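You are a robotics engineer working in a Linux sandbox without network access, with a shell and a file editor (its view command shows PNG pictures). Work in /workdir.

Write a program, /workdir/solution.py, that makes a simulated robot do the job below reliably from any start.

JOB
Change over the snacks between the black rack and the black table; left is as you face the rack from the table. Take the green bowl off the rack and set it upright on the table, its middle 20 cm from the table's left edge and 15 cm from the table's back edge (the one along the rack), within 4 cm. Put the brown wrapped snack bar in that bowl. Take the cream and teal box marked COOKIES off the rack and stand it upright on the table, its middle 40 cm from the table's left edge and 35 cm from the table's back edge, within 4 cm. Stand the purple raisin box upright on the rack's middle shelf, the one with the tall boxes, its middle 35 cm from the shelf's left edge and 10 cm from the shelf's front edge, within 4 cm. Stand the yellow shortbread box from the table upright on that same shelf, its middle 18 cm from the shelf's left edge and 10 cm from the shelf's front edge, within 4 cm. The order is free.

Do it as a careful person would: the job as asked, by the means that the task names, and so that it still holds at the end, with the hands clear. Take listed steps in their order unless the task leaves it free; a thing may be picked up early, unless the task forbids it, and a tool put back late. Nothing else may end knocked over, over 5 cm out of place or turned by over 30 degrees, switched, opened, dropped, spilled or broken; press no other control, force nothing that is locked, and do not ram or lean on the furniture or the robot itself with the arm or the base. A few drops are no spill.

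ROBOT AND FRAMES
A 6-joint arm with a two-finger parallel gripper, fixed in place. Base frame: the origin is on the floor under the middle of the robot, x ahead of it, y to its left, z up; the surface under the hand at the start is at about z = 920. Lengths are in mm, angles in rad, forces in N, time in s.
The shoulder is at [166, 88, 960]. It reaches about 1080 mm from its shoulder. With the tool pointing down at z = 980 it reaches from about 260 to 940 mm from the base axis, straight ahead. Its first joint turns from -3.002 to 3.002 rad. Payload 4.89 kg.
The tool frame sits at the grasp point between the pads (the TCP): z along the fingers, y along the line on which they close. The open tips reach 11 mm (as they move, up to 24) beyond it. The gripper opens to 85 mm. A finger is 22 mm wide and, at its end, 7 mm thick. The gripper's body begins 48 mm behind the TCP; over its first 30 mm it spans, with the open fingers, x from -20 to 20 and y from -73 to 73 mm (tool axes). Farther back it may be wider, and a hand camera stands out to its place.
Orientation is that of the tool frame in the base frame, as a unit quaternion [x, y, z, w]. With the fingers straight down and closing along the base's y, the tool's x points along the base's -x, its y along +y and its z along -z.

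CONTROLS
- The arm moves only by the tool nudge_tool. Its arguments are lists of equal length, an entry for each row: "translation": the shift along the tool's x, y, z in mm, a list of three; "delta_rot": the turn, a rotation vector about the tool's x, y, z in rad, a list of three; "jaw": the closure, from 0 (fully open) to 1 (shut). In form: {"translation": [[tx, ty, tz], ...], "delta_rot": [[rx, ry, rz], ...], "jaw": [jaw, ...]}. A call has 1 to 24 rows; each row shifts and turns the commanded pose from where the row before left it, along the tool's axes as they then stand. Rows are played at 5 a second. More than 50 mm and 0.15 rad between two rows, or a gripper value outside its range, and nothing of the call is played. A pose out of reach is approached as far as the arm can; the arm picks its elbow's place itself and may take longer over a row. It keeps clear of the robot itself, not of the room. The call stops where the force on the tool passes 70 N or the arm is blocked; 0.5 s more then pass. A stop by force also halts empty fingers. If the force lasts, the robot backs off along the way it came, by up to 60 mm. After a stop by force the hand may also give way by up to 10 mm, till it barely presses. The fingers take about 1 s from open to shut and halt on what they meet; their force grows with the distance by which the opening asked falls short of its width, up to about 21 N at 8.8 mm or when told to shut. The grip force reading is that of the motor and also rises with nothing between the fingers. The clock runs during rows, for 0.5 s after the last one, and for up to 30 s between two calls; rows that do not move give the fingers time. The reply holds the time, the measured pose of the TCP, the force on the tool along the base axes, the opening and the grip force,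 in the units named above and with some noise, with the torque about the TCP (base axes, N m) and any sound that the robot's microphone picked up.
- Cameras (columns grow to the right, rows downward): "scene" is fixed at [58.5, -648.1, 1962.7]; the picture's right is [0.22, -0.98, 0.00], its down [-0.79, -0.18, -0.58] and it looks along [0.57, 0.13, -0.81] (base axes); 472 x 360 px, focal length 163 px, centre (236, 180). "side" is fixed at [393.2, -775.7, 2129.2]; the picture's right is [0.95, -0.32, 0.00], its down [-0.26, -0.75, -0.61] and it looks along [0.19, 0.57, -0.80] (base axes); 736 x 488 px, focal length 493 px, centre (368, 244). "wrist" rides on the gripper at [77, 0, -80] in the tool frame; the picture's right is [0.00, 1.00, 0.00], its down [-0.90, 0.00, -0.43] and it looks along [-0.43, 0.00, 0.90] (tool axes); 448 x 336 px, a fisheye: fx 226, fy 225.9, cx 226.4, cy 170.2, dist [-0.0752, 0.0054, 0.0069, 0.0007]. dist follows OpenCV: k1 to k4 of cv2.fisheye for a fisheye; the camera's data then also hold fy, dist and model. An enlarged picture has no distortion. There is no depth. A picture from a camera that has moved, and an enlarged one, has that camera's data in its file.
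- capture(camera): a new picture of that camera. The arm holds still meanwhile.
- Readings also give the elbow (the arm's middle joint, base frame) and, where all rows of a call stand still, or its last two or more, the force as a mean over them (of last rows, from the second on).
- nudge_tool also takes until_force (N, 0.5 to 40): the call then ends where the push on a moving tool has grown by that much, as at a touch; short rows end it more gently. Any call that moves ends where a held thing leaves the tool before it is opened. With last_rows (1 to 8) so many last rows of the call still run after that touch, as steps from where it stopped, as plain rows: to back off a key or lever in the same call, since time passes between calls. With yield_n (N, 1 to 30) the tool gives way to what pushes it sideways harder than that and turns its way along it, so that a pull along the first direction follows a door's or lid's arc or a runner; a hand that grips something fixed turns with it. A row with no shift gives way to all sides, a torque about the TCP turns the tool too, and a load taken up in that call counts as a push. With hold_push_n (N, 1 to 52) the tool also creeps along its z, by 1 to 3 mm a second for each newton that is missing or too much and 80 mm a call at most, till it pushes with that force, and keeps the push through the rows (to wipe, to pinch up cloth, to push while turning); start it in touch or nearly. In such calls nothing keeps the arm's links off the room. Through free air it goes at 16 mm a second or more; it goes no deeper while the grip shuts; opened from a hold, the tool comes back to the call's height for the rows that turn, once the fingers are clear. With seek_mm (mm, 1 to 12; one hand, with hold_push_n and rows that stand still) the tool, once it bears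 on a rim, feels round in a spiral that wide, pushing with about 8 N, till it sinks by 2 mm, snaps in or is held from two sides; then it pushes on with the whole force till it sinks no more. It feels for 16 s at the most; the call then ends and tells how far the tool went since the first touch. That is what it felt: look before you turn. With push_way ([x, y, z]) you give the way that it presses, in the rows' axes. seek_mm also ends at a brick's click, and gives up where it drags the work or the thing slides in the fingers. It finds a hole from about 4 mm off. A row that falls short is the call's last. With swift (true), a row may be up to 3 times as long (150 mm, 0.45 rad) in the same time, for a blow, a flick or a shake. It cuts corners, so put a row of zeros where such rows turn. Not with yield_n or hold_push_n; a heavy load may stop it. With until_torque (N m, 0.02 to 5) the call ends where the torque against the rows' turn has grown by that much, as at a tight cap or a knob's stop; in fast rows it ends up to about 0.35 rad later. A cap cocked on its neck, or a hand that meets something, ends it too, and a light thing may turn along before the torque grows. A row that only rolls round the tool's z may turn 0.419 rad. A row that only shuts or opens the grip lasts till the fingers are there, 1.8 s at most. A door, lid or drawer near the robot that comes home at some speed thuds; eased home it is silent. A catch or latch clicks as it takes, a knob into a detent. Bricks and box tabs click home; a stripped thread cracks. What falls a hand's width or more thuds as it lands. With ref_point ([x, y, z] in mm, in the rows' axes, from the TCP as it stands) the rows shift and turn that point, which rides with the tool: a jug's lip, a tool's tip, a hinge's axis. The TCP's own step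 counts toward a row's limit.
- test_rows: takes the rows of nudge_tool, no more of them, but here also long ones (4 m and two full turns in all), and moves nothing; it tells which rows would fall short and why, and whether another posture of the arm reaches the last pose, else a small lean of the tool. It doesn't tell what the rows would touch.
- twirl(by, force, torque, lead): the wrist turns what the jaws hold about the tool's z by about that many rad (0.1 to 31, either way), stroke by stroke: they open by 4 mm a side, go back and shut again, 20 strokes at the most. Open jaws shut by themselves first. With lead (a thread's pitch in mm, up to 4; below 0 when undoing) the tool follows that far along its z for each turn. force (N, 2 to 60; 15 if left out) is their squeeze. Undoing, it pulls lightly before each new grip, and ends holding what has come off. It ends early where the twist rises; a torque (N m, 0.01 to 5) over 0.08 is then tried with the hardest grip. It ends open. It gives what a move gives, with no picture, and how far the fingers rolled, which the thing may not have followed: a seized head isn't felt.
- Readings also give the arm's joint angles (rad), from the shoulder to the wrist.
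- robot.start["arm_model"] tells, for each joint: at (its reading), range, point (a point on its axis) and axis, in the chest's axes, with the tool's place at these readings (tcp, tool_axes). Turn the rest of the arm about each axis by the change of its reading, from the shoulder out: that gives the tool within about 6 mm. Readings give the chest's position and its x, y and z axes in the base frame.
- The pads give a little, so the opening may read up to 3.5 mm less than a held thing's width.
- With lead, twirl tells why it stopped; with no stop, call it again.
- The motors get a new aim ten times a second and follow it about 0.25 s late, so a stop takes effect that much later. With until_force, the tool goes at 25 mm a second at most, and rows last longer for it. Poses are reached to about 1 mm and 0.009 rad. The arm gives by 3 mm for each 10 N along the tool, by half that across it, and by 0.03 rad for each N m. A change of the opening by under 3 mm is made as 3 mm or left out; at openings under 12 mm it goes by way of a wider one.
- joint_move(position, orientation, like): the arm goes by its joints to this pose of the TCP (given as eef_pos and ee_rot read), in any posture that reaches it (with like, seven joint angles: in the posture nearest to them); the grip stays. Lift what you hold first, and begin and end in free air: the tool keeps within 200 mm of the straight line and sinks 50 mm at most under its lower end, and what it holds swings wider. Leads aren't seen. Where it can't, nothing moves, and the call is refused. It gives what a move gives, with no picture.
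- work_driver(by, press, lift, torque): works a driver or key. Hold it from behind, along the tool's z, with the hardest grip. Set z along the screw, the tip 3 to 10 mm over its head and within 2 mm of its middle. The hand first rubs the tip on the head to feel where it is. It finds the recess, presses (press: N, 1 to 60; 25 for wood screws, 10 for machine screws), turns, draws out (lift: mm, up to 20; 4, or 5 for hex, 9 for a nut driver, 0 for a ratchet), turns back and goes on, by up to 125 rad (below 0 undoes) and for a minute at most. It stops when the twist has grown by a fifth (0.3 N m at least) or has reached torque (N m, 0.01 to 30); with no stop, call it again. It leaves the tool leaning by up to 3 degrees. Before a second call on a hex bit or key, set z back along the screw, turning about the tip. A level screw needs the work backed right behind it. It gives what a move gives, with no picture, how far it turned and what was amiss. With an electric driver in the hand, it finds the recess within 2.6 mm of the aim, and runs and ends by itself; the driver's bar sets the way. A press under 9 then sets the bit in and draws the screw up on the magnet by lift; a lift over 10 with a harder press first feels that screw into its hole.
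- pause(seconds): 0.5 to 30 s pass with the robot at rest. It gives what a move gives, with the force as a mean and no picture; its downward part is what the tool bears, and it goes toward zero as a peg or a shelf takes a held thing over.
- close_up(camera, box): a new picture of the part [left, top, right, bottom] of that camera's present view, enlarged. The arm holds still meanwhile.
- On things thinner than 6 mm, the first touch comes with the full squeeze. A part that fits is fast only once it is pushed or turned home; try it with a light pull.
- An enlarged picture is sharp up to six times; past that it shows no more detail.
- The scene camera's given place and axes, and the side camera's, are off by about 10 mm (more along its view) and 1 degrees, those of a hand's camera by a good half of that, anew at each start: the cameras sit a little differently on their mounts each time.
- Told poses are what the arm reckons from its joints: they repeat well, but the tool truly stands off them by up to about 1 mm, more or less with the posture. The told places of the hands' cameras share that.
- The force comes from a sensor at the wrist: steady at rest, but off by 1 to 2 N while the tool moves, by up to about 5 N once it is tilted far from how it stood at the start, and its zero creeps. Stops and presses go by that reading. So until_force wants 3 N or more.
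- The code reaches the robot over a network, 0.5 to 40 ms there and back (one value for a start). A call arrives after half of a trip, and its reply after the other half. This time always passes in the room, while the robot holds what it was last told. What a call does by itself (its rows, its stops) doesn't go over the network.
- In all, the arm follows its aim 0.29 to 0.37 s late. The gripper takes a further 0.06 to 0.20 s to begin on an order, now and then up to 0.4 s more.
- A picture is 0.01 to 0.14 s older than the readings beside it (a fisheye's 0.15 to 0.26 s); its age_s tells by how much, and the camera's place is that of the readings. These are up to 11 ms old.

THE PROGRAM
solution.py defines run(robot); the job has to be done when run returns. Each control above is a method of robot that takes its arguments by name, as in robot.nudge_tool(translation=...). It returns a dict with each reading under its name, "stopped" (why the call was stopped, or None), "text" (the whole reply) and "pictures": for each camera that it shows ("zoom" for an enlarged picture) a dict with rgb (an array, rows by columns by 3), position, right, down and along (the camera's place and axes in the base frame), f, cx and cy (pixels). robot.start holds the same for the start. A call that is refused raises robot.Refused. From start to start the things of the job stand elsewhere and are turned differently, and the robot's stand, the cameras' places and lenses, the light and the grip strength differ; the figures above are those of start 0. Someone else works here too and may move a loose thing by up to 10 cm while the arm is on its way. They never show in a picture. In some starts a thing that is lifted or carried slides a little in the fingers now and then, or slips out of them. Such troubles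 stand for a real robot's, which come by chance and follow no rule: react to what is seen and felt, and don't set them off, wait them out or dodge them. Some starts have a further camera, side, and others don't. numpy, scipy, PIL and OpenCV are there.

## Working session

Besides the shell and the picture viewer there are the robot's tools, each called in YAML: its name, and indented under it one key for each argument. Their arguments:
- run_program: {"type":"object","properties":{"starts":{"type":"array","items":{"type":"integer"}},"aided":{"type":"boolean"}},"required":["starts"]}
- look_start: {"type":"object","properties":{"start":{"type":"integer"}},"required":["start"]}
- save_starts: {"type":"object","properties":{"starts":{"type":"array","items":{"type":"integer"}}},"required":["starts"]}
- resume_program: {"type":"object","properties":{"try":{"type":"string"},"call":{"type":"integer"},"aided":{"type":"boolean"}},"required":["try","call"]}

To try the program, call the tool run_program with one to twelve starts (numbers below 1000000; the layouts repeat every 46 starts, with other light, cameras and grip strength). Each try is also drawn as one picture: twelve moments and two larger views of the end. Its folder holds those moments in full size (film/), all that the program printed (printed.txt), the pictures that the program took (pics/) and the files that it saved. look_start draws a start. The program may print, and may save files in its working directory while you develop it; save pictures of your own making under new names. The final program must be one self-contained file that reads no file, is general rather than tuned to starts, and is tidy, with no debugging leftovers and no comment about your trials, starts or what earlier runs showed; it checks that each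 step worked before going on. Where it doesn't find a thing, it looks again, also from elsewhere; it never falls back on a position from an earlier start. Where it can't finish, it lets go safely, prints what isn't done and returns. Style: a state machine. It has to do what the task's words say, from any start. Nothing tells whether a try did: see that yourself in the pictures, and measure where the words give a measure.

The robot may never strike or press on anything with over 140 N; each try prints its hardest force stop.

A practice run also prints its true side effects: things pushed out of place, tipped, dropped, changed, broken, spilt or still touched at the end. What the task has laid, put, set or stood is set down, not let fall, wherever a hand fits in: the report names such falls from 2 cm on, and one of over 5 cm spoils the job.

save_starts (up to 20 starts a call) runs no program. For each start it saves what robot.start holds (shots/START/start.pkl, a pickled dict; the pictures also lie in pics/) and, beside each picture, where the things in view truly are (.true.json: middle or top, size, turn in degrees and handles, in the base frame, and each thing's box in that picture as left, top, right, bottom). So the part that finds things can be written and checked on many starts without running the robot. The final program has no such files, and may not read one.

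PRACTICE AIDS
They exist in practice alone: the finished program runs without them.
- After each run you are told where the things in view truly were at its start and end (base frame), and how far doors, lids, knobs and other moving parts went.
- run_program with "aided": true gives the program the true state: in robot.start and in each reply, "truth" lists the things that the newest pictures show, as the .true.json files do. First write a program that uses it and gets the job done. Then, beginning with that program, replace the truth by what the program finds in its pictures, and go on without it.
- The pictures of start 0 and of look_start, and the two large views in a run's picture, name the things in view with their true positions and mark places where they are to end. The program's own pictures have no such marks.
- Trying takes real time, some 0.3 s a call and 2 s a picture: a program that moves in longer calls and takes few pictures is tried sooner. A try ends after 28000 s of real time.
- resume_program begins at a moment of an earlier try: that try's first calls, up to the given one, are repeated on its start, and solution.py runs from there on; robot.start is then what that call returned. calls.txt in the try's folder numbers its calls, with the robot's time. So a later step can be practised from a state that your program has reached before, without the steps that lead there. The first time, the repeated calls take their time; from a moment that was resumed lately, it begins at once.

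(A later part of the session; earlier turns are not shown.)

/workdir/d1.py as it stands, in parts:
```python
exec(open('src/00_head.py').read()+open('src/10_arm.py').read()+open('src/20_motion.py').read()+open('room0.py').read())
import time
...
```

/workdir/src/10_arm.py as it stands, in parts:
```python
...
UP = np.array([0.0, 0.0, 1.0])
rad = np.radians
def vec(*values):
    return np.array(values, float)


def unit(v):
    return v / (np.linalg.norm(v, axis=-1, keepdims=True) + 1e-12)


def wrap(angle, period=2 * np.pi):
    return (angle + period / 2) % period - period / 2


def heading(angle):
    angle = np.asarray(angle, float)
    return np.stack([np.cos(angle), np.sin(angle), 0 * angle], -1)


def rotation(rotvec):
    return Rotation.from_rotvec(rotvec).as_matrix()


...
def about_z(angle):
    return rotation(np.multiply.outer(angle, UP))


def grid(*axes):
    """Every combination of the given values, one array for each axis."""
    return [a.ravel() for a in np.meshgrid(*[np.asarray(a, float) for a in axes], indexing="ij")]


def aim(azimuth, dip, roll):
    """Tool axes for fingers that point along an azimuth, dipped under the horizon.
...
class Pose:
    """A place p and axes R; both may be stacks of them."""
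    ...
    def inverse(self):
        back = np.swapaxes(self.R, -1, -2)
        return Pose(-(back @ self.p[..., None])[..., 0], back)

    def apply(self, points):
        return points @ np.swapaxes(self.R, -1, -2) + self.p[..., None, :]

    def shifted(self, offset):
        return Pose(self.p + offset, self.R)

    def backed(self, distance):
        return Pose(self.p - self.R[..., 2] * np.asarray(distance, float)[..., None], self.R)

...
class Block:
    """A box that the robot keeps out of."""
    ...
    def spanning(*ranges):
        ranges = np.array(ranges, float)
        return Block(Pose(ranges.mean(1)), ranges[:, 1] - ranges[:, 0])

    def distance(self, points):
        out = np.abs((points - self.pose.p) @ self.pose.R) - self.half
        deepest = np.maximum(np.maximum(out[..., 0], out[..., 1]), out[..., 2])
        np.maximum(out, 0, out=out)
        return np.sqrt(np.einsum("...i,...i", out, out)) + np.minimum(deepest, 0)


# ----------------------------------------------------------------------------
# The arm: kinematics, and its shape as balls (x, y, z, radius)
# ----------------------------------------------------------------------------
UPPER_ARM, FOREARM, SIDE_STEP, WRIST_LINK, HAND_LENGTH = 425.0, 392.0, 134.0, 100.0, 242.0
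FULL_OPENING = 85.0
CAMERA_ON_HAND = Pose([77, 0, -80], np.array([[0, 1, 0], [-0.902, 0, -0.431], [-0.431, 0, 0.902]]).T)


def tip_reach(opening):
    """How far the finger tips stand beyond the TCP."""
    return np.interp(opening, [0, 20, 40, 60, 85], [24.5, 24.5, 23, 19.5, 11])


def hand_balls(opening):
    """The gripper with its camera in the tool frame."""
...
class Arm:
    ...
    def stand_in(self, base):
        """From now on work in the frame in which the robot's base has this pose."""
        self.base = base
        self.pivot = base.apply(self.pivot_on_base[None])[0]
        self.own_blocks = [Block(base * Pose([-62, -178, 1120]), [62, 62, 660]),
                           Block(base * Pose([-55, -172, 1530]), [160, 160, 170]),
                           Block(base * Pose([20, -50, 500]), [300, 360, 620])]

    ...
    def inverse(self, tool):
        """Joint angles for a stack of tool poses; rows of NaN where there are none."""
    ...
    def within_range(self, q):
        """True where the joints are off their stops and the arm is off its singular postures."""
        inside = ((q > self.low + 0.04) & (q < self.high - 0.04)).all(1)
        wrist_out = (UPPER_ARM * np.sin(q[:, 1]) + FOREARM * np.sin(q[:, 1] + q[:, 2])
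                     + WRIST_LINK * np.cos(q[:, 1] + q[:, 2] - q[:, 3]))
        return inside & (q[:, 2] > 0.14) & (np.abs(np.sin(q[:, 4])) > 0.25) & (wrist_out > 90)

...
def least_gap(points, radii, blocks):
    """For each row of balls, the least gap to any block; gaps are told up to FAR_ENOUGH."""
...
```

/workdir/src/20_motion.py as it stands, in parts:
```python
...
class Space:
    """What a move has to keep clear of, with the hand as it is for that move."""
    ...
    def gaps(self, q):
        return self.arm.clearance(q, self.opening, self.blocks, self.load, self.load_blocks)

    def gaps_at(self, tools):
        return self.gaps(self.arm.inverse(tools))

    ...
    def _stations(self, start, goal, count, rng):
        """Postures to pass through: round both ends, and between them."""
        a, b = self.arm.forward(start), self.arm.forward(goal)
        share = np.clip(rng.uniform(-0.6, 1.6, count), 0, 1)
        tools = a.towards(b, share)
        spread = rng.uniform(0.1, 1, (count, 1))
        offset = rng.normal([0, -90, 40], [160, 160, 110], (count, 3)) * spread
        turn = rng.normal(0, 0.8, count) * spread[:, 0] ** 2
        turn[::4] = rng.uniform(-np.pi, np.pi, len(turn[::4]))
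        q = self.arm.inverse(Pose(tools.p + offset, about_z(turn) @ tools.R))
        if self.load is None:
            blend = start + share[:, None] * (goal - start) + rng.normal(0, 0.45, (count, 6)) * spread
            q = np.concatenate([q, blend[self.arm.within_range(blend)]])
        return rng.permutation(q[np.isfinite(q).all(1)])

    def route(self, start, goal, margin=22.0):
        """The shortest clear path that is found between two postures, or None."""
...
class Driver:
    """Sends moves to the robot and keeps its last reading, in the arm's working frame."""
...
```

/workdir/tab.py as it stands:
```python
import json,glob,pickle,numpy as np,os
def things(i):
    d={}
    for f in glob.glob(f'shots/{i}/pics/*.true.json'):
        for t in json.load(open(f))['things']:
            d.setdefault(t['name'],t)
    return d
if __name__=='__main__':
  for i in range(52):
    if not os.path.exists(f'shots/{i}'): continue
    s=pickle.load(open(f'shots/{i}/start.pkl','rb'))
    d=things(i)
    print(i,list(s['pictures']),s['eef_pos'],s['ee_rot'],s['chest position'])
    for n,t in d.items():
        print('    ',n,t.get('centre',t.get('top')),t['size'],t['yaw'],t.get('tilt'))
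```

```bash
cd /workdir
cat > src/00_head.py <<'E'
"""Changes over the snacks between the rack and the table.

The hand camera finds the furniture and the things, a model of the arm plans every grip and path,
and a state machine (class Job) carries the steps out and checks each of them.

Lengths are in mm and angles in rad. Once the furniture is found, everything is reckoned in the room
frame: its origin is on the floor under the table's back left corner, x runs to the right along the
back edge, y towards the rack and z up.
"""
import cv2
import numpy as np
from scipy.optimize import least_squares
from scipy.sparse.csgraph import dijkstra
from scipy.spatial.transform import Rotation

FAR_ENOUGH = 60.0
JOINT_LEVERS = np.array([700.0, 650, 500, 300, 260, 110])
E
python3 - <<'E'
s=open('src/10_arm.py').read()
s=s.replace('''    def distance(self, points):
        out = np.abs((points - self.pose.p) @ self.pose.R) - self.half
        deepest''','''    def beyond(self, local):
        return np.abs(local) - self.half

    def distance(self, points):
        out = self.beyond((points - self.pose.p) @ self.pose.R)
        deepest''')
s=s.replace('''np.minimum(deepest, 0)

''','''np.minimum(deepest, 0)


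class Drum(Block):
    """An upright cylinder that the robot keeps out of."""

    def beyond(self, local):
        out = np.abs(local) - self.half
        out[..., 0], out[..., 1] = np.hypot(local[..., 0], local[..., 1]) - self.half[0], -1e3
        return out

''',1)
open('src/10_arm.py','w').write(s)
s=open('src/20_motion.py').read()
s=s.replace('''            q = np.concatenate([q, blend[self.arm.within_range(blend)]])
''','''            folded = blend.copy()
            folded[:, 1:4] = FOLDED[1:4] + rng.normal(0, 0.3, (count, 3))
            extra = np.concatenate([blend, folded[::2]])
            q = np.concatenate([q, extra[self.arm.within_range(extra)]])
''')
open('src/20_motion.py','w').write(s)
s=open('src/10_arm.py').read()
s=s.replace("FULL_OPENING = 85.0\n","FULL_OPENING = 85.0\nFOLDED = vec(0, -0.7, 1.65, 1.05, np.pi / 2, 0)\n")
open('src/10_arm.py','w').write(s)
E
cat > src/15_room.py <<'E'


# ----------------------------------------------------------------------------
# The furniture, in the room frame, and the things of the job
# ----------------------------------------------------------------------------
TABLE_Z, TABLE_LENGTH, TABLE_DEPTH = 920.0, 1475.0, 829.0
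SHELF_Z, SHELF_LEFT, SHELF_FRONT = 1265.0, -81.0, 39.0
POSTS, POST_Y = (-72.0, 778.0), 45.0

TABLE = Block.spanning((0, TABLE_LENGTH), (-TABLE_DEPTH, 0), (0, TABLE_Z))
SHELF = Block.spanning((-90, 795), (34, 650), (1224, SHELF_Z))
RACK = [Block.spanning((-90, 795), (34, 650), (0, 957)), Block.spanning((-90, 795), (34, 650), (1538, 2300)),
        Block.spanning((300, 795), (10, 100), (1578, 1700))]
RACK += [Drum(Pose([x, POST_Y, 1150]), [42, 42, 2300]) for x in POSTS]
# Where the stock on the shelf and the gear on the table are kept.
STOCK = [Block.spanning((632, 700), (45, 245), (SHELF_Z, 1430)), Block.spanning((-20, 400), (465, 650), (SHELF_Z, 1490)),
         Block.spanning((400, 795), (350, 650), (SHELF_Z, 1490)), Block.spanning((0, 120), (-670, -390), (900, 955)),
         Block.spanning((790, TABLE_LENGTH), (-TABLE_DEPTH, -400), (TABLE_Z, 1000))]
FURNITURE = [TABLE, SHELF] + RACK + STOCK
# Where a thing that has not been seen yet may stand.
UNSEEN_ON_TABLE = Block.spanning((40, 760), (-560, 0), (TABLE_Z, TABLE_Z + 140))
UNSEEN_ON_SHELF = Block.spanning((60, 640), (30, 470), (SHELF_Z, SHELF_Z + 140))


class Thing:
    """A box. Its axes: x along its length, y through its thickness, z up when it stands upright."""
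    grip_force = 15.0

    def __init__(self, name, size, home_z, goal):
        self.name, self.size, self.home_z, self.goal = name, vec(*size), home_z, goal and vec(*goal)
        self.width, self.pose, self.views = self.size[1], None, []

    def block(self, pose=None):
        return Block(pose or self.pose, self.size)

    def outline(self):
        """Points on the edges, in the thing's own frame."""
        points = np.stack(grid(*[np.linspace(-0.5, 0.5, int(side / 28) + 2) for side in self.size]), 1)
        return points[(np.abs(points) > 0.49).sum(1) >= 2] * self.size

    def foot_z(self, pose=None):
        return (pose or self.pose).apply(self.outline())[..., 2].min(-1)

    @property
    def on_shelf(self):
        return (self.home_z if self.pose is None else self.pose.p[2]) > SHELF_Z - 30

    @property
    def upright(self):
        return self.pose.tilt < 0.2

    def standing_at(self, places, yaws):
        return Pose(places + UP * self.size[2] / 2, about_z(yaws))


class Bar(Thing):
    grip_force = 7.0


class Bowl(Thing):
    PROFILE = np.array([(31, 0), (45, 9), (57, 23), (66, 38), (71, 49)], float)
    WALL_SLOPE = rad(62)

    def __init__(self, *details):
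        super().__init__(*details)
        self.width = 5.0

    def block(self, pose=None):
        return Drum(pose or self.pose, self.size)

    def outline(self):
        ring = heading(np.linspace(0, 2 * np.pi, 16, endpoint=False))
        return np.concatenate([ring * r + UP * (z - self.size[2] / 2) for r, z in self.PROFILE[::2]])


def job_things():
    """The things in the order in which they are best moved."""
    return [Bowl("green bowl", (142, 142, 49), SHELF_Z, (200, -150, TABLE_Z)),
            Thing("cookie box", (162, 37, 124), SHELF_Z, (400, -350, TABLE_Z)),
            Thing("shortbread box", (150, 45, 75), TABLE_Z, (SHELF_LEFT + 180, SHELF_FRONT + 100, SHELF_Z)),
            Thing("raisin box", (98, 36, 135), TABLE_Z, (SHELF_LEFT + 350, SHELF_FRONT + 100, SHELF_Z)),
            Bar("snack bar", (125, 34, 21), TABLE_Z, None)]
E
cat > src/30_plan.py <<'E'


# ----------------------------------------------------------------------------
# Grips, places and viewpoints
# ----------------------------------------------------------------------------
class Options:
    """Equally long stacks of candidates that are filtered and sorted together."""

    def __init__(self, **stacks):
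        self.__dict__.update(stacks)

    def __getitem__(self, index):
        return Options(**{name: stack[index] for name, stack in vars(self).items()})

    def __len__(self):
        return len(self.cost)

    def cheapest_first(self):
        return self[np.argsort(self.cost, kind="stable")[:np.isfinite(self.cost).sum()]]


def crowding(gap, least, ample):
    """A cost that grows as a gap shrinks from ample to least, and forbids less."""
    with np.errstate(invalid="ignore"):
        return np.where(gap >= least, 30 * np.clip((ample - gap) / (ample - least), 0, 1) ** 2, np.inf)


def hand_gap(tools, opening, block):
    balls = hand_balls(opening)
    return (block.distance(tools.apply(balls[:, :3])) - balls[:, 3]).min(-1)


def box_grips(thing):
    """Grips across the thickness of a box that stands on a narrow side.

    A grip is: tool (where the fingers close), way_in (their direction), hold (the thing in the tool
    frame once they have closed) and cost. A skewed grip turns the box as the fingers close.
    """
    pose = thing.pose
    lengthwise = np.cross(pose.R[:, 1], UP)
    if np.linalg.norm(lengthwise) < 0.9:
        return None
    length, height = np.abs(unit(lengthwise) @ pose.R) @ thing.size, np.abs(pose.R[2]) @ thing.size
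    end, skew, dip, roll, inset, depth = grid(
        [0, np.pi], rad([0, -8, 8, -16, 16, -24, 24]), rad(np.r_[12:30:3, 30:76:5]), [0, np.pi],
        [20, 30, 42, 56, length / 2], [12, 20, 32])
    azimuth = np.arctan2(lengthwise[1], lengthwise[0]) + end
    point = pose.p - heading(azimuth) * (length / 2 - inset)[:, None] + UP * (height / 2 - depth)[:, None]
    tool, square = Pose(point, aim(azimuth + skew, dip, roll)), Pose(point, aim(azimuth, dip, roll))
    lever = np.abs(length / 2 - inset - 5 * np.cos(dip))
    cost = 0.012 * lever ** 2 + 0.04 * np.degrees(skew) ** 2 + 8 * (depth < 15) + 2 * (roll > 0)
    cost += crowding(np.minimum(hand_gap(tool, FULL_OPENING, thing.block()), 99), 5, 10)
    cost[palm_gap(square, thing) < 5] = np.inf
    way_in = unit(tool.R[..., 2] * [1, 1, 0.25 if thing.on_shelf else 1])
    return Options(tool=tool, way_in=way_in, hold=square.inverse() * pose, cost=cost)


def palm_gap(tools, thing):
    """The gap between a gripped thing and the hand, fingers aside."""
    balls = hand_balls(thing.width)
    balls = balls[balls[:, 2] < -50]
    return (thing.block().distance(tools.apply(balls[:, :3])) - balls[:, 3]).min(-1)


def box_pinches(thing):
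    """Slanted pinches low on an end of an upright box, for one that offers no square grip."""
    pose, (length, thickness, height) = thing.pose, thing.size
    end, skew, dip, roll, level = grid([0, np.pi], rad(np.arange(-57.5, 58, 2.5)), rad(np.arange(5, 33, 2.5)),
                                       [0, np.pi], [0.36, 0.5, 0.68])
    azimuth, slant, side = pose.yaw + end, np.abs(skew), np.where(skew >= 0, 1, -1)[:, None]
    corner = pose.p - heading(azimuth) * length / 2 + heading(azimuth + np.pi / 2) * side * thickness / 2
    cover = np.clip((FULL_OPENING - 10 - thickness / np.cos(slant)) / np.maximum(np.tan(slant), 1e-3), 5, 30)
    across = np.minimum((thickness / np.cos(slant) + cover * np.tan(slant)) / 2, 39)
    way_in = heading(azimuth + skew)
    rise = UP * (height * (level - 0.5))[:, None]
    point = corner + way_in * (cover - 11)[:, None] - heading(azimuth + skew + np.pi / 2) * side * across[:, None]
    square = Pose(pose.p - heading(azimuth) * (length / 2 - 20 + 12 * slant[:, None]) + rise, aim(azimuth, dip, roll))
    cost = np.degrees(slant) + 0.15 * np.maximum(np.degrees(slant) - 42, 0) ** 2 + 12 * level
    return Options(tool=Pose(point + rise, aim(azimuth + skew, dip, roll)), way_in=way_in,
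                   hold=square.inverse() * pose, cost=cost)


def bar_grips(bar):
    """Grips from above on the middle of the bar."""
    if abs(bar.pose.R[2, 1]) > 0.5:
        return None
    end, skew, dip, slide = grid([0, np.pi], rad([0, -10, 10]), rad([55, 65, 75, 90, 105, 115]), [0, -15, 15, -28, 28])
    azimuth = bar.pose.yaw + end
    axes, square = aim(azimuth + skew, dip, 0), aim(azimuth, dip, 0)
    tips = bar.pose.p + bar.pose.R[:, 0] * slide[:, None] + UP * (11 * np.abs(np.cos(dip)) - 6)[:, None]
    point = tips - axes[..., 2] * tip_reach(bar.width)
    cost = 0.3 * np.abs(np.degrees(dip) - 90) + 0.1 * np.degrees(skew) ** 2 + 0.6 * np.abs(slide)
    return Options(tool=Pose(point, axes), way_in=axes[..., 2], hold=Pose(point, square).inverse() * bar.pose, cost=cost)


def bowl_grips(bowl):
    """Grips on the bowl's wall, one finger inside and one outside; the wall swings parallel to them."""
    if not bowl.upright:
        return None
    azimuth, dip, roll = grid(rad(np.arange(0, 360, 5)), rad(np.arange(28, 63, 3.4)), [np.pi / 2, -np.pi / 2])
    wall = bowl.pose.p - heading(azimuth) * 62 + UP * (36 - bowl.size[2] / 2)
    tool = Pose(wall, aim(azimuth, dip, roll)).backed(9 + 0 * dip)
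    square = Pose(wall, aim(azimuth, Bowl.WALL_SLOPE, roll)).backed(9 + 0 * dip)
    return Options(tool=tool, way_in=tool.R[..., 2], hold=square.inverse() * bowl.pose,
                   cost=0.03 * np.degrees(Bowl.WALL_SLOPE - dip) ** 2)


class Planner:
    def __init__(self, driver, things):
        self.driver, self.arm, self.things = driver, driver.arm, things
        self.bowl = things[0]

    def blocks(self, *but):
        """All that is in the room, but for the given things and blocks."""
        found = [block for block in FURNITURE if block not in but]
        for thing in self.things:
            if thing not in but:
                unseen = UNSEEN_ON_SHELF if thing.on_shelf else UNSEEN_ON_TABLE
                found.append(unseen if thing.pose is None else thing.block())
        return found

    def space(self, opening, *but):
        return Space(self.arm, self.blocks(*but), opening)

    def carrying(self, thing, hold, *load_may_touch):
        return Space(self.arm, self.blocks(thing), thing.width, hold.apply(thing.outline()),
                     self.blocks(thing, *load_may_touch))

    @staticmethod
    def opening_for(thing):
        return {Bowl: 38.0, Bar: 62.0}.get(type(thing), FULL_OPENING)

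    def grips(self, thing, pinch=False):
        """The grips that the arm can make, best first, each with a pose before it and one after it."""
        maker = box_pinches if pinch else {Bowl: bowl_grips, Bar: bar_grips}.get(type(thing), box_grips)
        grips = maker(thing)
        if grips is None:
            return []
        grips = grips.cheapest_first()
        opening = self.opening_for(thing)
        run_up = {Bowl: 50, Bar: 70}.get(type(thing), 75)
        grips.before = grips.tool.shifted(-grips.way_in * run_up)
        grips.cost += crowding(self.space(opening, thing, TABLE).gaps_at(grips.tool), 5, 18)
        grips.cost[hand_gap(grips.tool, opening, TABLE) < 3] = np.inf
        grips.cost[Space(self.arm, [TABLE], opening).gaps_at(grips.tool.shifted(UP * 10)) < 12] = np.inf
        grips = grips.cheapest_first()
        grips.cost += crowding(self.space(opening).gaps_at(grips.before), 7, 20)
        grips.cost += self.strain(self.arm.inverse(grips.tool))
        return grips.cheapest_first()

    def strain(self, q):
        """A cost for postures with little room to move on."""
        to_stop = np.minimum(q - self.arm.low, self.arm.high - q)[:, [0, 3, 5]].min(1)
        cost = crowding(q[:, 2], 0.14, 0.5) + crowding(to_stop, 0.04, 0.15) + crowding(np.sin(q[:, 4]), 0.25, 0.4)
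        return cost / 3

    def lift_off(self, thing, tool, hold, low=False):
        """The pose to which a gripped thing is first raised."""
        support = SHELF if thing.on_shelf else TABLE
        space = self.carrying(thing, hold, support, *([self.bowl] if isinstance(thing, Bar) else []))
        rise, back = grid([10] if low else [10, 16, 24, 32] if thing.on_shelf else [25, 45], [0, 12, 25, 45])
        tools = Pose(tool.p + UP * rise[:, None] + unit((self.arm.pivot - tool.p) * [1, 1, 0]) * back[:, None],
                     np.tile(tool.R, (len(rise), 1, 1)))
        q = self.arm.inverse(tools)
        cost = crowding(space.gaps(q), 2, 22) + self.strain(q) - 0.5 * rise + 0.15 * back
        return tools[np.argmin(cost)] if np.isfinite(cost).any() else None

    def goal_poses(self, thing):
        """Poses in which the thing has reached its goal, and what each costs."""
        if isinstance(thing, Bar):
            yaw = rad(np.arange(0, 360, 15))
            places = self.bowl.pose.p + UP * 19 - heading(yaw) * 8
            return Pose(places, about_z(yaw) @ rotation([0, rad(20), 0])), 0 * yaw
        yaw, dx, dy = grid(rad(np.arange(0, 360, 10)), [0, -13, 13], [0, -13, 13])
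        return thing.standing_at(thing.goal + np.stack([dx, dy, 0 * dx], 1), yaw), np.hypot(dx, dy) * 1.2

    def places(self, thing, hold, poses, cost, low=False):
        """Of the poses for a held thing, those that the arm can set it down in and draw back from."""
        support = SHELF if poses.p[0, 2] > SHELF_Z else TABLE
        touched = [self.bowl] if isinstance(thing, Bar) else []
        places = Options(pose=poses, tool=poses * hold.inverse(), cost=cost.copy())
        q = self.arm.inverse(places.tool)
        places.cost += self.strain(q) + 0.004 * np.linalg.norm((q - self.driver.joints) * JOINT_LEVERS, axis=1)
        places = places.cheapest_first()
        opening = self.release_opening(thing)
        down = Space(self.arm, self.blocks(thing, *touched), opening, hold.apply(thing.outline()),
                     self.blocks(thing, support, *touched))
        places.cost += crowding(down.gaps_at(places.tool), 6, 24)
        places = places.cheapest_first()
        places.above = places.tool.shifted(UP * (10 if low else 24 if support is SHELF else 45))
        places.cost += crowding(self.carrying(thing, hold, support).gaps_at(places.above), 7, 20)
        way_out = places.tool.R[..., 2] * [1, 1, 0.3 if support is SHELF and not isinstance(thing, Bowl) else 1]
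        places.after = places.tool.shifted(-unit(way_out) * 70)
        places.cost += crowding(self.space(opening, thing).gaps_at(places.after), 7, 20)
        return places.cheapest_first()

    @staticmethod
    def release_opening(thing):
        return {Bowl: 34.0, Bar: 50.0}.get(type(thing), thing.width + 32)

    def carry_route(self, thing, hold, start, place, low=False):
        space = self.carrying(thing, hold, *([SHELF] if low else []))
        return space.route(start, self.arm.inverse(place.above)[0], 12 if low else 22)

    def transfer(self, thing, poses, cost, pinch=False, tries=4):
        """The best grip with which the thing can be taken to one of the poses, or None."""
        grips, pairs, known = self.grips(thing, pinch), [], {}
        for i in range(len(grips)):
            grip = grips[i]
            if len(known) > 90 or (len(pairs) >= tries and grip.cost > sorted(pairs)[tries - 1][0] - 6):
                break
            key = tuple(np.round(grip.hold.p / 6)) + tuple(np.round(grip.hold.R[:, 2], 2))
            if key not in known:
                known[key] = len(self.places(thing, grip.hold, poses, cost, pinch)[:1]) and \
                    self.places(thing, grip.hold, poses, cost, pinch).cost[0] + 1e-6
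            if known[key]:
                pairs.append((grip.cost + known[key], i))
        for total, i in sorted(pairs)[:tries]:
            grip = grips[i]
            raised = self.lift_off(thing, grip.tool, grip.hold, pinch)
            if raised is None:
                continue
            place = self.places(thing, grip.hold, poses, cost, pinch)[0]
            if self.carry_route(thing, grip.hold, self.arm.inverse(raised)[0], place, pinch) is None:
                continue
            path = self.space(self.opening_for(thing)).route(self.driver.joints, self.arm.inverse(grip.before)[0])
            if path is not None:
                return Options(grip=grip, path=path, poses=poses, pose_cost=cost, low=pinch, total=total, place=place)
        return None

    def parking_poses(self, thing):
        """Upright poses on the thing's own surface from which it is easy to take it on."""
        if thing.on_shelf:
            x, y, turn = grid(np.arange(300, 520, 35), [135, 160], rad(np.arange(0, 360, 10)))
            z = SHELF_Z
        else:
            x, y, turn = grid(np.arange(200, 620, 80), np.arange(-600, -140, 90), rad(np.arange(0, 360, 20)))
            z = TABLE_Z
        poses = thing.standing_at(np.stack([x, y, 0 * x + z], 1), turn)
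        offset = poses.p - self.arm.pivot
        bearing = np.arctan2(offset[:, 1], offset[:, 0])
        facing = wrap(turn - (rad(72) if thing.on_shelf else bearing), np.pi)
        cost = 0.03 * np.degrees(facing) ** 2 + 0.1 * np.abs(np.hypot(offset[:, 0], offset[:, 1]) - 650)
        cost += 0.03 * np.linalg.norm(poses.p - thing.pose.p, axis=1)
        for other in self.things:
            if other is not thing and other.goal is not None and other.goal[2] == z and not thing.on_shelf:
                cost[np.linalg.norm((poses.p - other.goal)[:, :2], axis=1) < 190] = np.inf
        keep = np.argsort(cost)[:250]
        return poses[keep], cost[keep]

    def viewpoints(self, target, distance, opening, hidden=()):
        """Tool poses, best first, from which the hand camera sees a point freely and from high up."""
        azimuth, dip, roll, scale, aside = grid(rad(np.arange(-150, 180, 15)), rad(np.arange(0, 116, 11.5)),
                                                rad([0, 90, -90, 165, -165]), [0.8, 1, 1.25, 1.55], [-0.25, 0.1])
        axes = aim(azimuth, dip, roll)
        sight = unit(axes @ CAMERA_ON_HAND.R[:, 2] + (axes @ CAMERA_ON_HAND.R[:, 1]) * aside[:, None])
        eye = target - sight * (distance * scale)[:, None]
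        views = Options(tool=Pose(eye - axes @ CAMERA_ON_HAND.p, axes), eye=eye, sight=sight)
        q = self.arm.inverse(views.tool)
        views.cost = (self.strain(q) + 40 * np.abs(np.log(scale)) + 0.7 * np.degrees(np.arccos(-sight[:, 2]))
                      + 0.012 * np.linalg.norm((q - self.driver.joints) * JOINT_LEVERS, axis=1))
        views = views.cheapest_first()
        ray = views.eye[:, None] + np.linspace(0, 0.8, 16)[:, None] * (target - views.eye)[:, None]
        views.cost += crowding(least_gap(ray, 0, self.blocks(*hidden, *self.unseen())), 15, 45)
        views = views.cheapest_first()[:2500]
        views.cost += crowding(self.space(opening).gaps_at(views.tool), 28, 55)
        return views.cheapest_first()

    def unseen(self):
        return [thing for thing in self.things if thing.pose is None]
E
cat > offl.py <<'E'
import glob,pickle,time,sys
def load_src(upto='99'):
    return ''.join(open(f).read() for f in sorted(glob.glob('/workdir/src/*.py')) if f.split('/')[-1][:2]<=upto)
exec(compile(load_src(),'all','exec'))
from tab import things as _things
np.set_printoptions(suppress=True,precision=2,linewidth=170)
TN={'green bowl':'bowl'}
def true_room(i):
    T=_things(i%46)['black table']; return Pose(vec(*T['top'][:2],0),about_z(rad(T['yaw'])))*Pose([-737.2,414.5,0])
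class FakeRobot:
    def __init__(s,i): s.start=pickle.load(open(f'/workdir/shots/{i}/start.pkl','rb'))
def setup(i):
    d=Driver(FakeRobot(i%46)); base=true_room(i).inverse(); d.arm.stand_in(base); th=job_things(); tr=_things(i%46)
    for t in th: r=tr[TN.get(t.name,t.name)]; t.pose=base*Pose(r['centre'],about_z(rad(r['yaw'])))
    return d,th,Planner(d,th)
def setq(d,q):
    d.reading=dict(d.reading); d.reading['joint angles']=np.insert(q,2,0)
def desc(tool):
    z=tool.R[:,2]; return f'az{np.degrees(np.arctan2(z[1],z[0])):.0f} dip{np.degrees(np.arcsin(-z[2])):.0f} cam{tool.R[2,0]:.1f}'
E
cat > p1.py <<'E'
from offl import *
for i in eval(sys.argv[1]):
    d,th,pl=setup(i); q=FOLDED.copy(); q[0]=max(-d.arm.base.yaw-.2,-1.3); setq(d,q); s=f'{i}:'; t0=time.time()
    todo=list(th); n=0
    while todo and n<9:
        n+=1; done=False
        for t in todo:
            if t.name=='snack bar' and th[0] in todo: continue
            p=pl.transfer(t,*pl.goal_poses(t)); tag=''
            if p is None and t.name=='cookie box':
                p=pl.transfer(t,*pl.parking_poses(t),pinch=True); tag='PINCH'
            if p is None: s+=f' [{t.name[:5]} NO]'; continue
            sk=np.degrees(wrap(np.arctan2(p.grip.tool.R[1,2],p.grip.tool.R[0,2])-t.pose.yaw,np.pi))
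            s+=f' [{t.name[:5]}{tag} {p.grip.cost:.0f}+{p.total-p.grip.cost:.0f}'+(f' sk{sk:.0f}' if 'box' in t.name else '')+f' d{np.degrees(np.arcsin(-p.grip.tool.R[2,2])):.0f}]'
            t.pose=p.place.pose; setq(d,d.arm.inverse(p.place.after)[0])
            if not tag: todo.remove(t)
            done=True; break
        if not done: s+=' STUCK'; break
    print(s,f'{time.time()-t0:.0f}s',flush=True)
E
(python3 p1.py 'range(0,23)' > o1.txt 2>&1 &  python3 p1.py 'range(23,46)' > o2.txt 2>&1; wait); cat o1.txt o2.txt
```

```text
0: [green 0+14 d62] [cooki 28+3 sk8 d21] [short 18+5 sk16 d50] [raisi 2+1 sk0 d21] [snack 0+26 d90] 5s
1: [green 28+14 d42] [cookiPINCH 45+22 sk-38 d20] [cooki 16+2 sk8 d45] [short 8+4 sk0 d45] [raisi 7+38 sk8 d40] [snack 0+26 d90] 27s
2: [green 5+14 d62] [cooki 26+2 sk0 d21] [short 29+10 sk-16 d50] [raisi 3+1 sk0 d30] [snack 0+26 d90] 5s
3: [green 5+14 d62] [cooki 26+3 sk0 d18] [short 8+4 sk0 d50] [raisi 2+1 sk0 d18] [snack 0+26 d90] 3s
4: [green 23+14 d45] [cookiPINCH 63+19 sk-48 d12] [cooki 16+2 sk8 d45] [short 8+3 sk0 d50] [raisi NO] [snack 12+26 d75] [raisi NO] STUCK 18s
5: [green 18+14 d48] [cooki 26+3 sk0 d21] [short 35+10 sk24 d50] [raisi 2+2 sk0 d15] [snack 0+26 d90] 4s
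6: [green 28+14 d42] [cooki 26+3 sk0 d18] [short 11+5 sk-8 d50] [raisi 3+1 sk0 d30] [snack 0+26 d90] 4s
7: [green 5+14 d62] [cooki 25+1 sk0 d40] [short 32+3 sk-16 d35] [raisi 2+1 sk0 d18] [snack 0+26 d90] 5s
8: [green 0+14 d62] [cooki 26+3 sk0 d18] [short 19+41 sk0 d50] [raisi 3+1 sk0 d27] [snack 0+26 d90] 3s
9: [green 5+14 d62] [cooki 68+3 sk24 d21] [short 8+4 sk0 d50] [raisi 5+38 sk8 d40] [snack 0+26 d90] 8s
10: [green 28+14 d42] [cooki NO] [short 8+3 sk0 d50] [cooki NO] [raisi 2+1 sk-0 d24] [cooki NO] [snack 21+26 d90] [cooki NO] STUCK 4s
11: [green 5+14 d62] [cooki 26+2 sk0 d21] [short 10+4 sk0 d50] [raisi 2+2 sk0 d15] [snack 0+26 d90] 4s
12: [green 23+14 d45] [cookiPINCH 34+19 sk-28 d18] [cooki 16+2 sk8 d45] [short 8+3 sk0 d50] [raisi 2+1 sk0 d21] [snack 5+26 d75] 7s
13: [green 0+14 d62] [cooki 33+3 sk-8 d15] [short 46+13 sk-16 d55] [raisi 2+1 sk0 d21] [snack 8+26 d75] 4s
14: [green 14+14 d52] [cooki 26+3 sk0 d21] [short 20+4 sk0 d27] [raisi 3+1 sk0 d27] [snack 0+26 d90] 8s
15: [green 18+14 d48] [cooki 31+3 sk-8 d18] [short 8+6 sk0 d45] [raisi 3+1 sk0 d30] [snack 0+26 d90] 11s
16: [green 2+14 d62] [cookiPINCH 30+26 sk-22 d15] [cooki 16+2 sk8 d45] [short 11+4 sk8 d50] [raisi 3+1 sk0 d30] [snack 0+26 d90] 7s
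17: [green 9+14 d59] [cookiPINCH 45+27 sk-38 d18] [cooki 16+2 sk8 d45] [short 8+3 sk0 d50] [raisi 2+1 sk0 d24] [snack 0+26 d90] 7s
18: [green 4+14 d62] [cookiPINCH 64+27 sk48 d22] [cooki 16+2 sk8 d45] [short 8+4 sk0 d50] [raisi 3+1 sk0 d30] [snack 0+26 d90] 5s
19: [green 5+14 d62] [cooki 26+3 sk0 d18] [short 11+6 sk8 d45] [raisi 2+1 sk0 d18] [snack 0+26 d90] 7s
20: [green 0+14 d62] [cooki 11+1 sk0 d50] [short 8+4 sk0 d50] [raisi NO] [snack 0+26 d90] [raisi NO] STUCK 5s
21: [green 5+14 d62] [cookiPINCH 36+19 sk-30 d18] [cooki 16+2 sk8 d45] [short NO] [raisi 3+3 sk-0 d30] [short NO] [snack 0+26 d90] [short NO] STUCK 10s
22: [green 5+14 d62] [cookiPINCH 37+13 sk-30 d20] [cooki 16+2 sk8 d45] [short 8+3 sk0 d50] [raisi 2+1 sk0 d24] [snack 15+27 d75] 7s
23: [green 5+14 d62] [cooki 26+3 sk0 d21] [short 22+3 sk8 d27] [raisi 2+2 sk0 d21] [snack 0+26 d90] 4s
24: [green 7+14 d59] [cooki 26+2 sk0 d24] [short 8+4 sk-0 d50] [raisi 2+2 sk0 d15] [snack 4+26 d75] 4s
25: [green 6+14 d62] [cooki 26+2 sk0 d21] [short 8+4 sk0 d50] [raisi 2+2 sk-0 d15] [snack 24+26 d75] 5s
26: [green 23+14 d45] [cooki 26+4 sk0 d24] [short NO] [raisi 2+3 sk0 d21] [short NO] [snack 0+26 d90] [short NO] STUCK 68s
27: [green 29+14 d42] [cooki NO] [short 8+4 sk0 d50] [cookiPINCH 83+20 sk-53 d12] [cooki 16+2 sk8 d45] [raisi 7+2 sk8 d30] [snack 0+26 d90] 16s
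28: [green 7+15 d59] [cooki 26+3 sk0 d18] [short 20+3 sk0 d27] [raisi 2+2 sk0 d21] [snack 0+26 d90] 3s
29: [green 14+14 d52] [cooki 26+3 sk0 d21] [short 8+4 sk-0 d50] [raisi 3+1 sk0 d30] [snack 0+26 d90] 5s
30: [green 10+14 d55] [cooki 36+3 sk-16 d18] [short 19+14 sk8 d55] [raisi 3+1 sk0 d30] [snack 0+26 d90] 5s
31: [green 5+14 d62] [cooki 24+2 sk0 d40] [short 8+4 sk0 d50] [raisi 2+1 sk0 d24] [snack 0+26 d90] 4s
32: [green 5+14 d62] [cooki 26+3 sk0 d21] [short 10+4 sk8 d50] [raisi 2+1 sk0 d24] [snack 0+26 d90] 5s
33: [green 5+14 d62] [cooki 26+3 sk0 d18] [short 8+4 sk0 d50] [raisi 2+1 sk0 d18] [snack 0+26 d90] 5s
34: [green 10+14 d55] [cooki 26+2 sk0 d18] [short 8+4 sk0 d50] [raisi 2+2 sk0 d15] [snack 0+26 d90] 6s
35: [green 16+14 d52] [cooki 55+5 sk-24 d15] [short NO] [raisi 13+3 sk-16 d30] [short NO] [snack NO] STUCK 62s
36: [green 7+14 d59] [cookiPINCH 89+28 sk-55 d12] [cooki 17+2 sk8 d45] [short 22+2 sk8 d27] [raisi 2+2 sk0 d18] [snack NO] STUCK 3s
37: [green 5+14 d62] [cooki 55+4 sk24 d18] [short 16+14 sk-8 d55] [raisi 3+1 sk0 d30] [snack 17+26 d75] 7s
38: [green 19+14 d48] [cooki 26+3 sk0 d18] [short 8+4 sk0 d50] [raisi 2+2 sk0 d15] [snack 5+26 d75] 5s
39: [green 5+14 d62] [cookiPINCH 42+23 sk-35 d15] [cooki 16+1 sk8 d45] [short 30+2 sk16 d30] [raisi 6+7 sk8 d35] [snack 0+26 d90] 9s
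40: [green 5+14 d62] [cooki 26+2 sk0 d18] [short 8+6 sk-0 d45] [raisi 5+1 sk8 d30] [snack 0+26 d90] 14s
41: [green 24+14 d45] [cooki 26+3 sk0 d18] [short 8+4 sk0 d50] [raisi 2+2 sk0 d15] [snack 0+26 d90] 5s
42: [green 14+14 d52] [cookiPINCH 37+14 sk-32 d22] [cooki 16+2 sk8 d45] [short 8+3 sk0 d50] [raisi 3+1 sk-0 d30] [snack 0+26 d90] 7s
43: [green 23+14 d45] [cookiPINCH 43+16 sk-38 d22] [cooki 16+2 sk8 d45] [short 8+3 sk0 d50] [raisi 3+1 sk-0 d30] [snack 0+26 d90] 6s
44: [green 14+14 d52] [cooki 28+2 sk-8 d21] [short 15+3 sk0 d50] [raisi 2+1 sk0 d24] [snack 0+27 d90] 6s
45: [green 28+14 d42] [cooki 26+4 sk0 d21] [short 8+5 sk0 d50] [raisi 3+1 sk0 d30] [snack 0+26 d90] 10s
```

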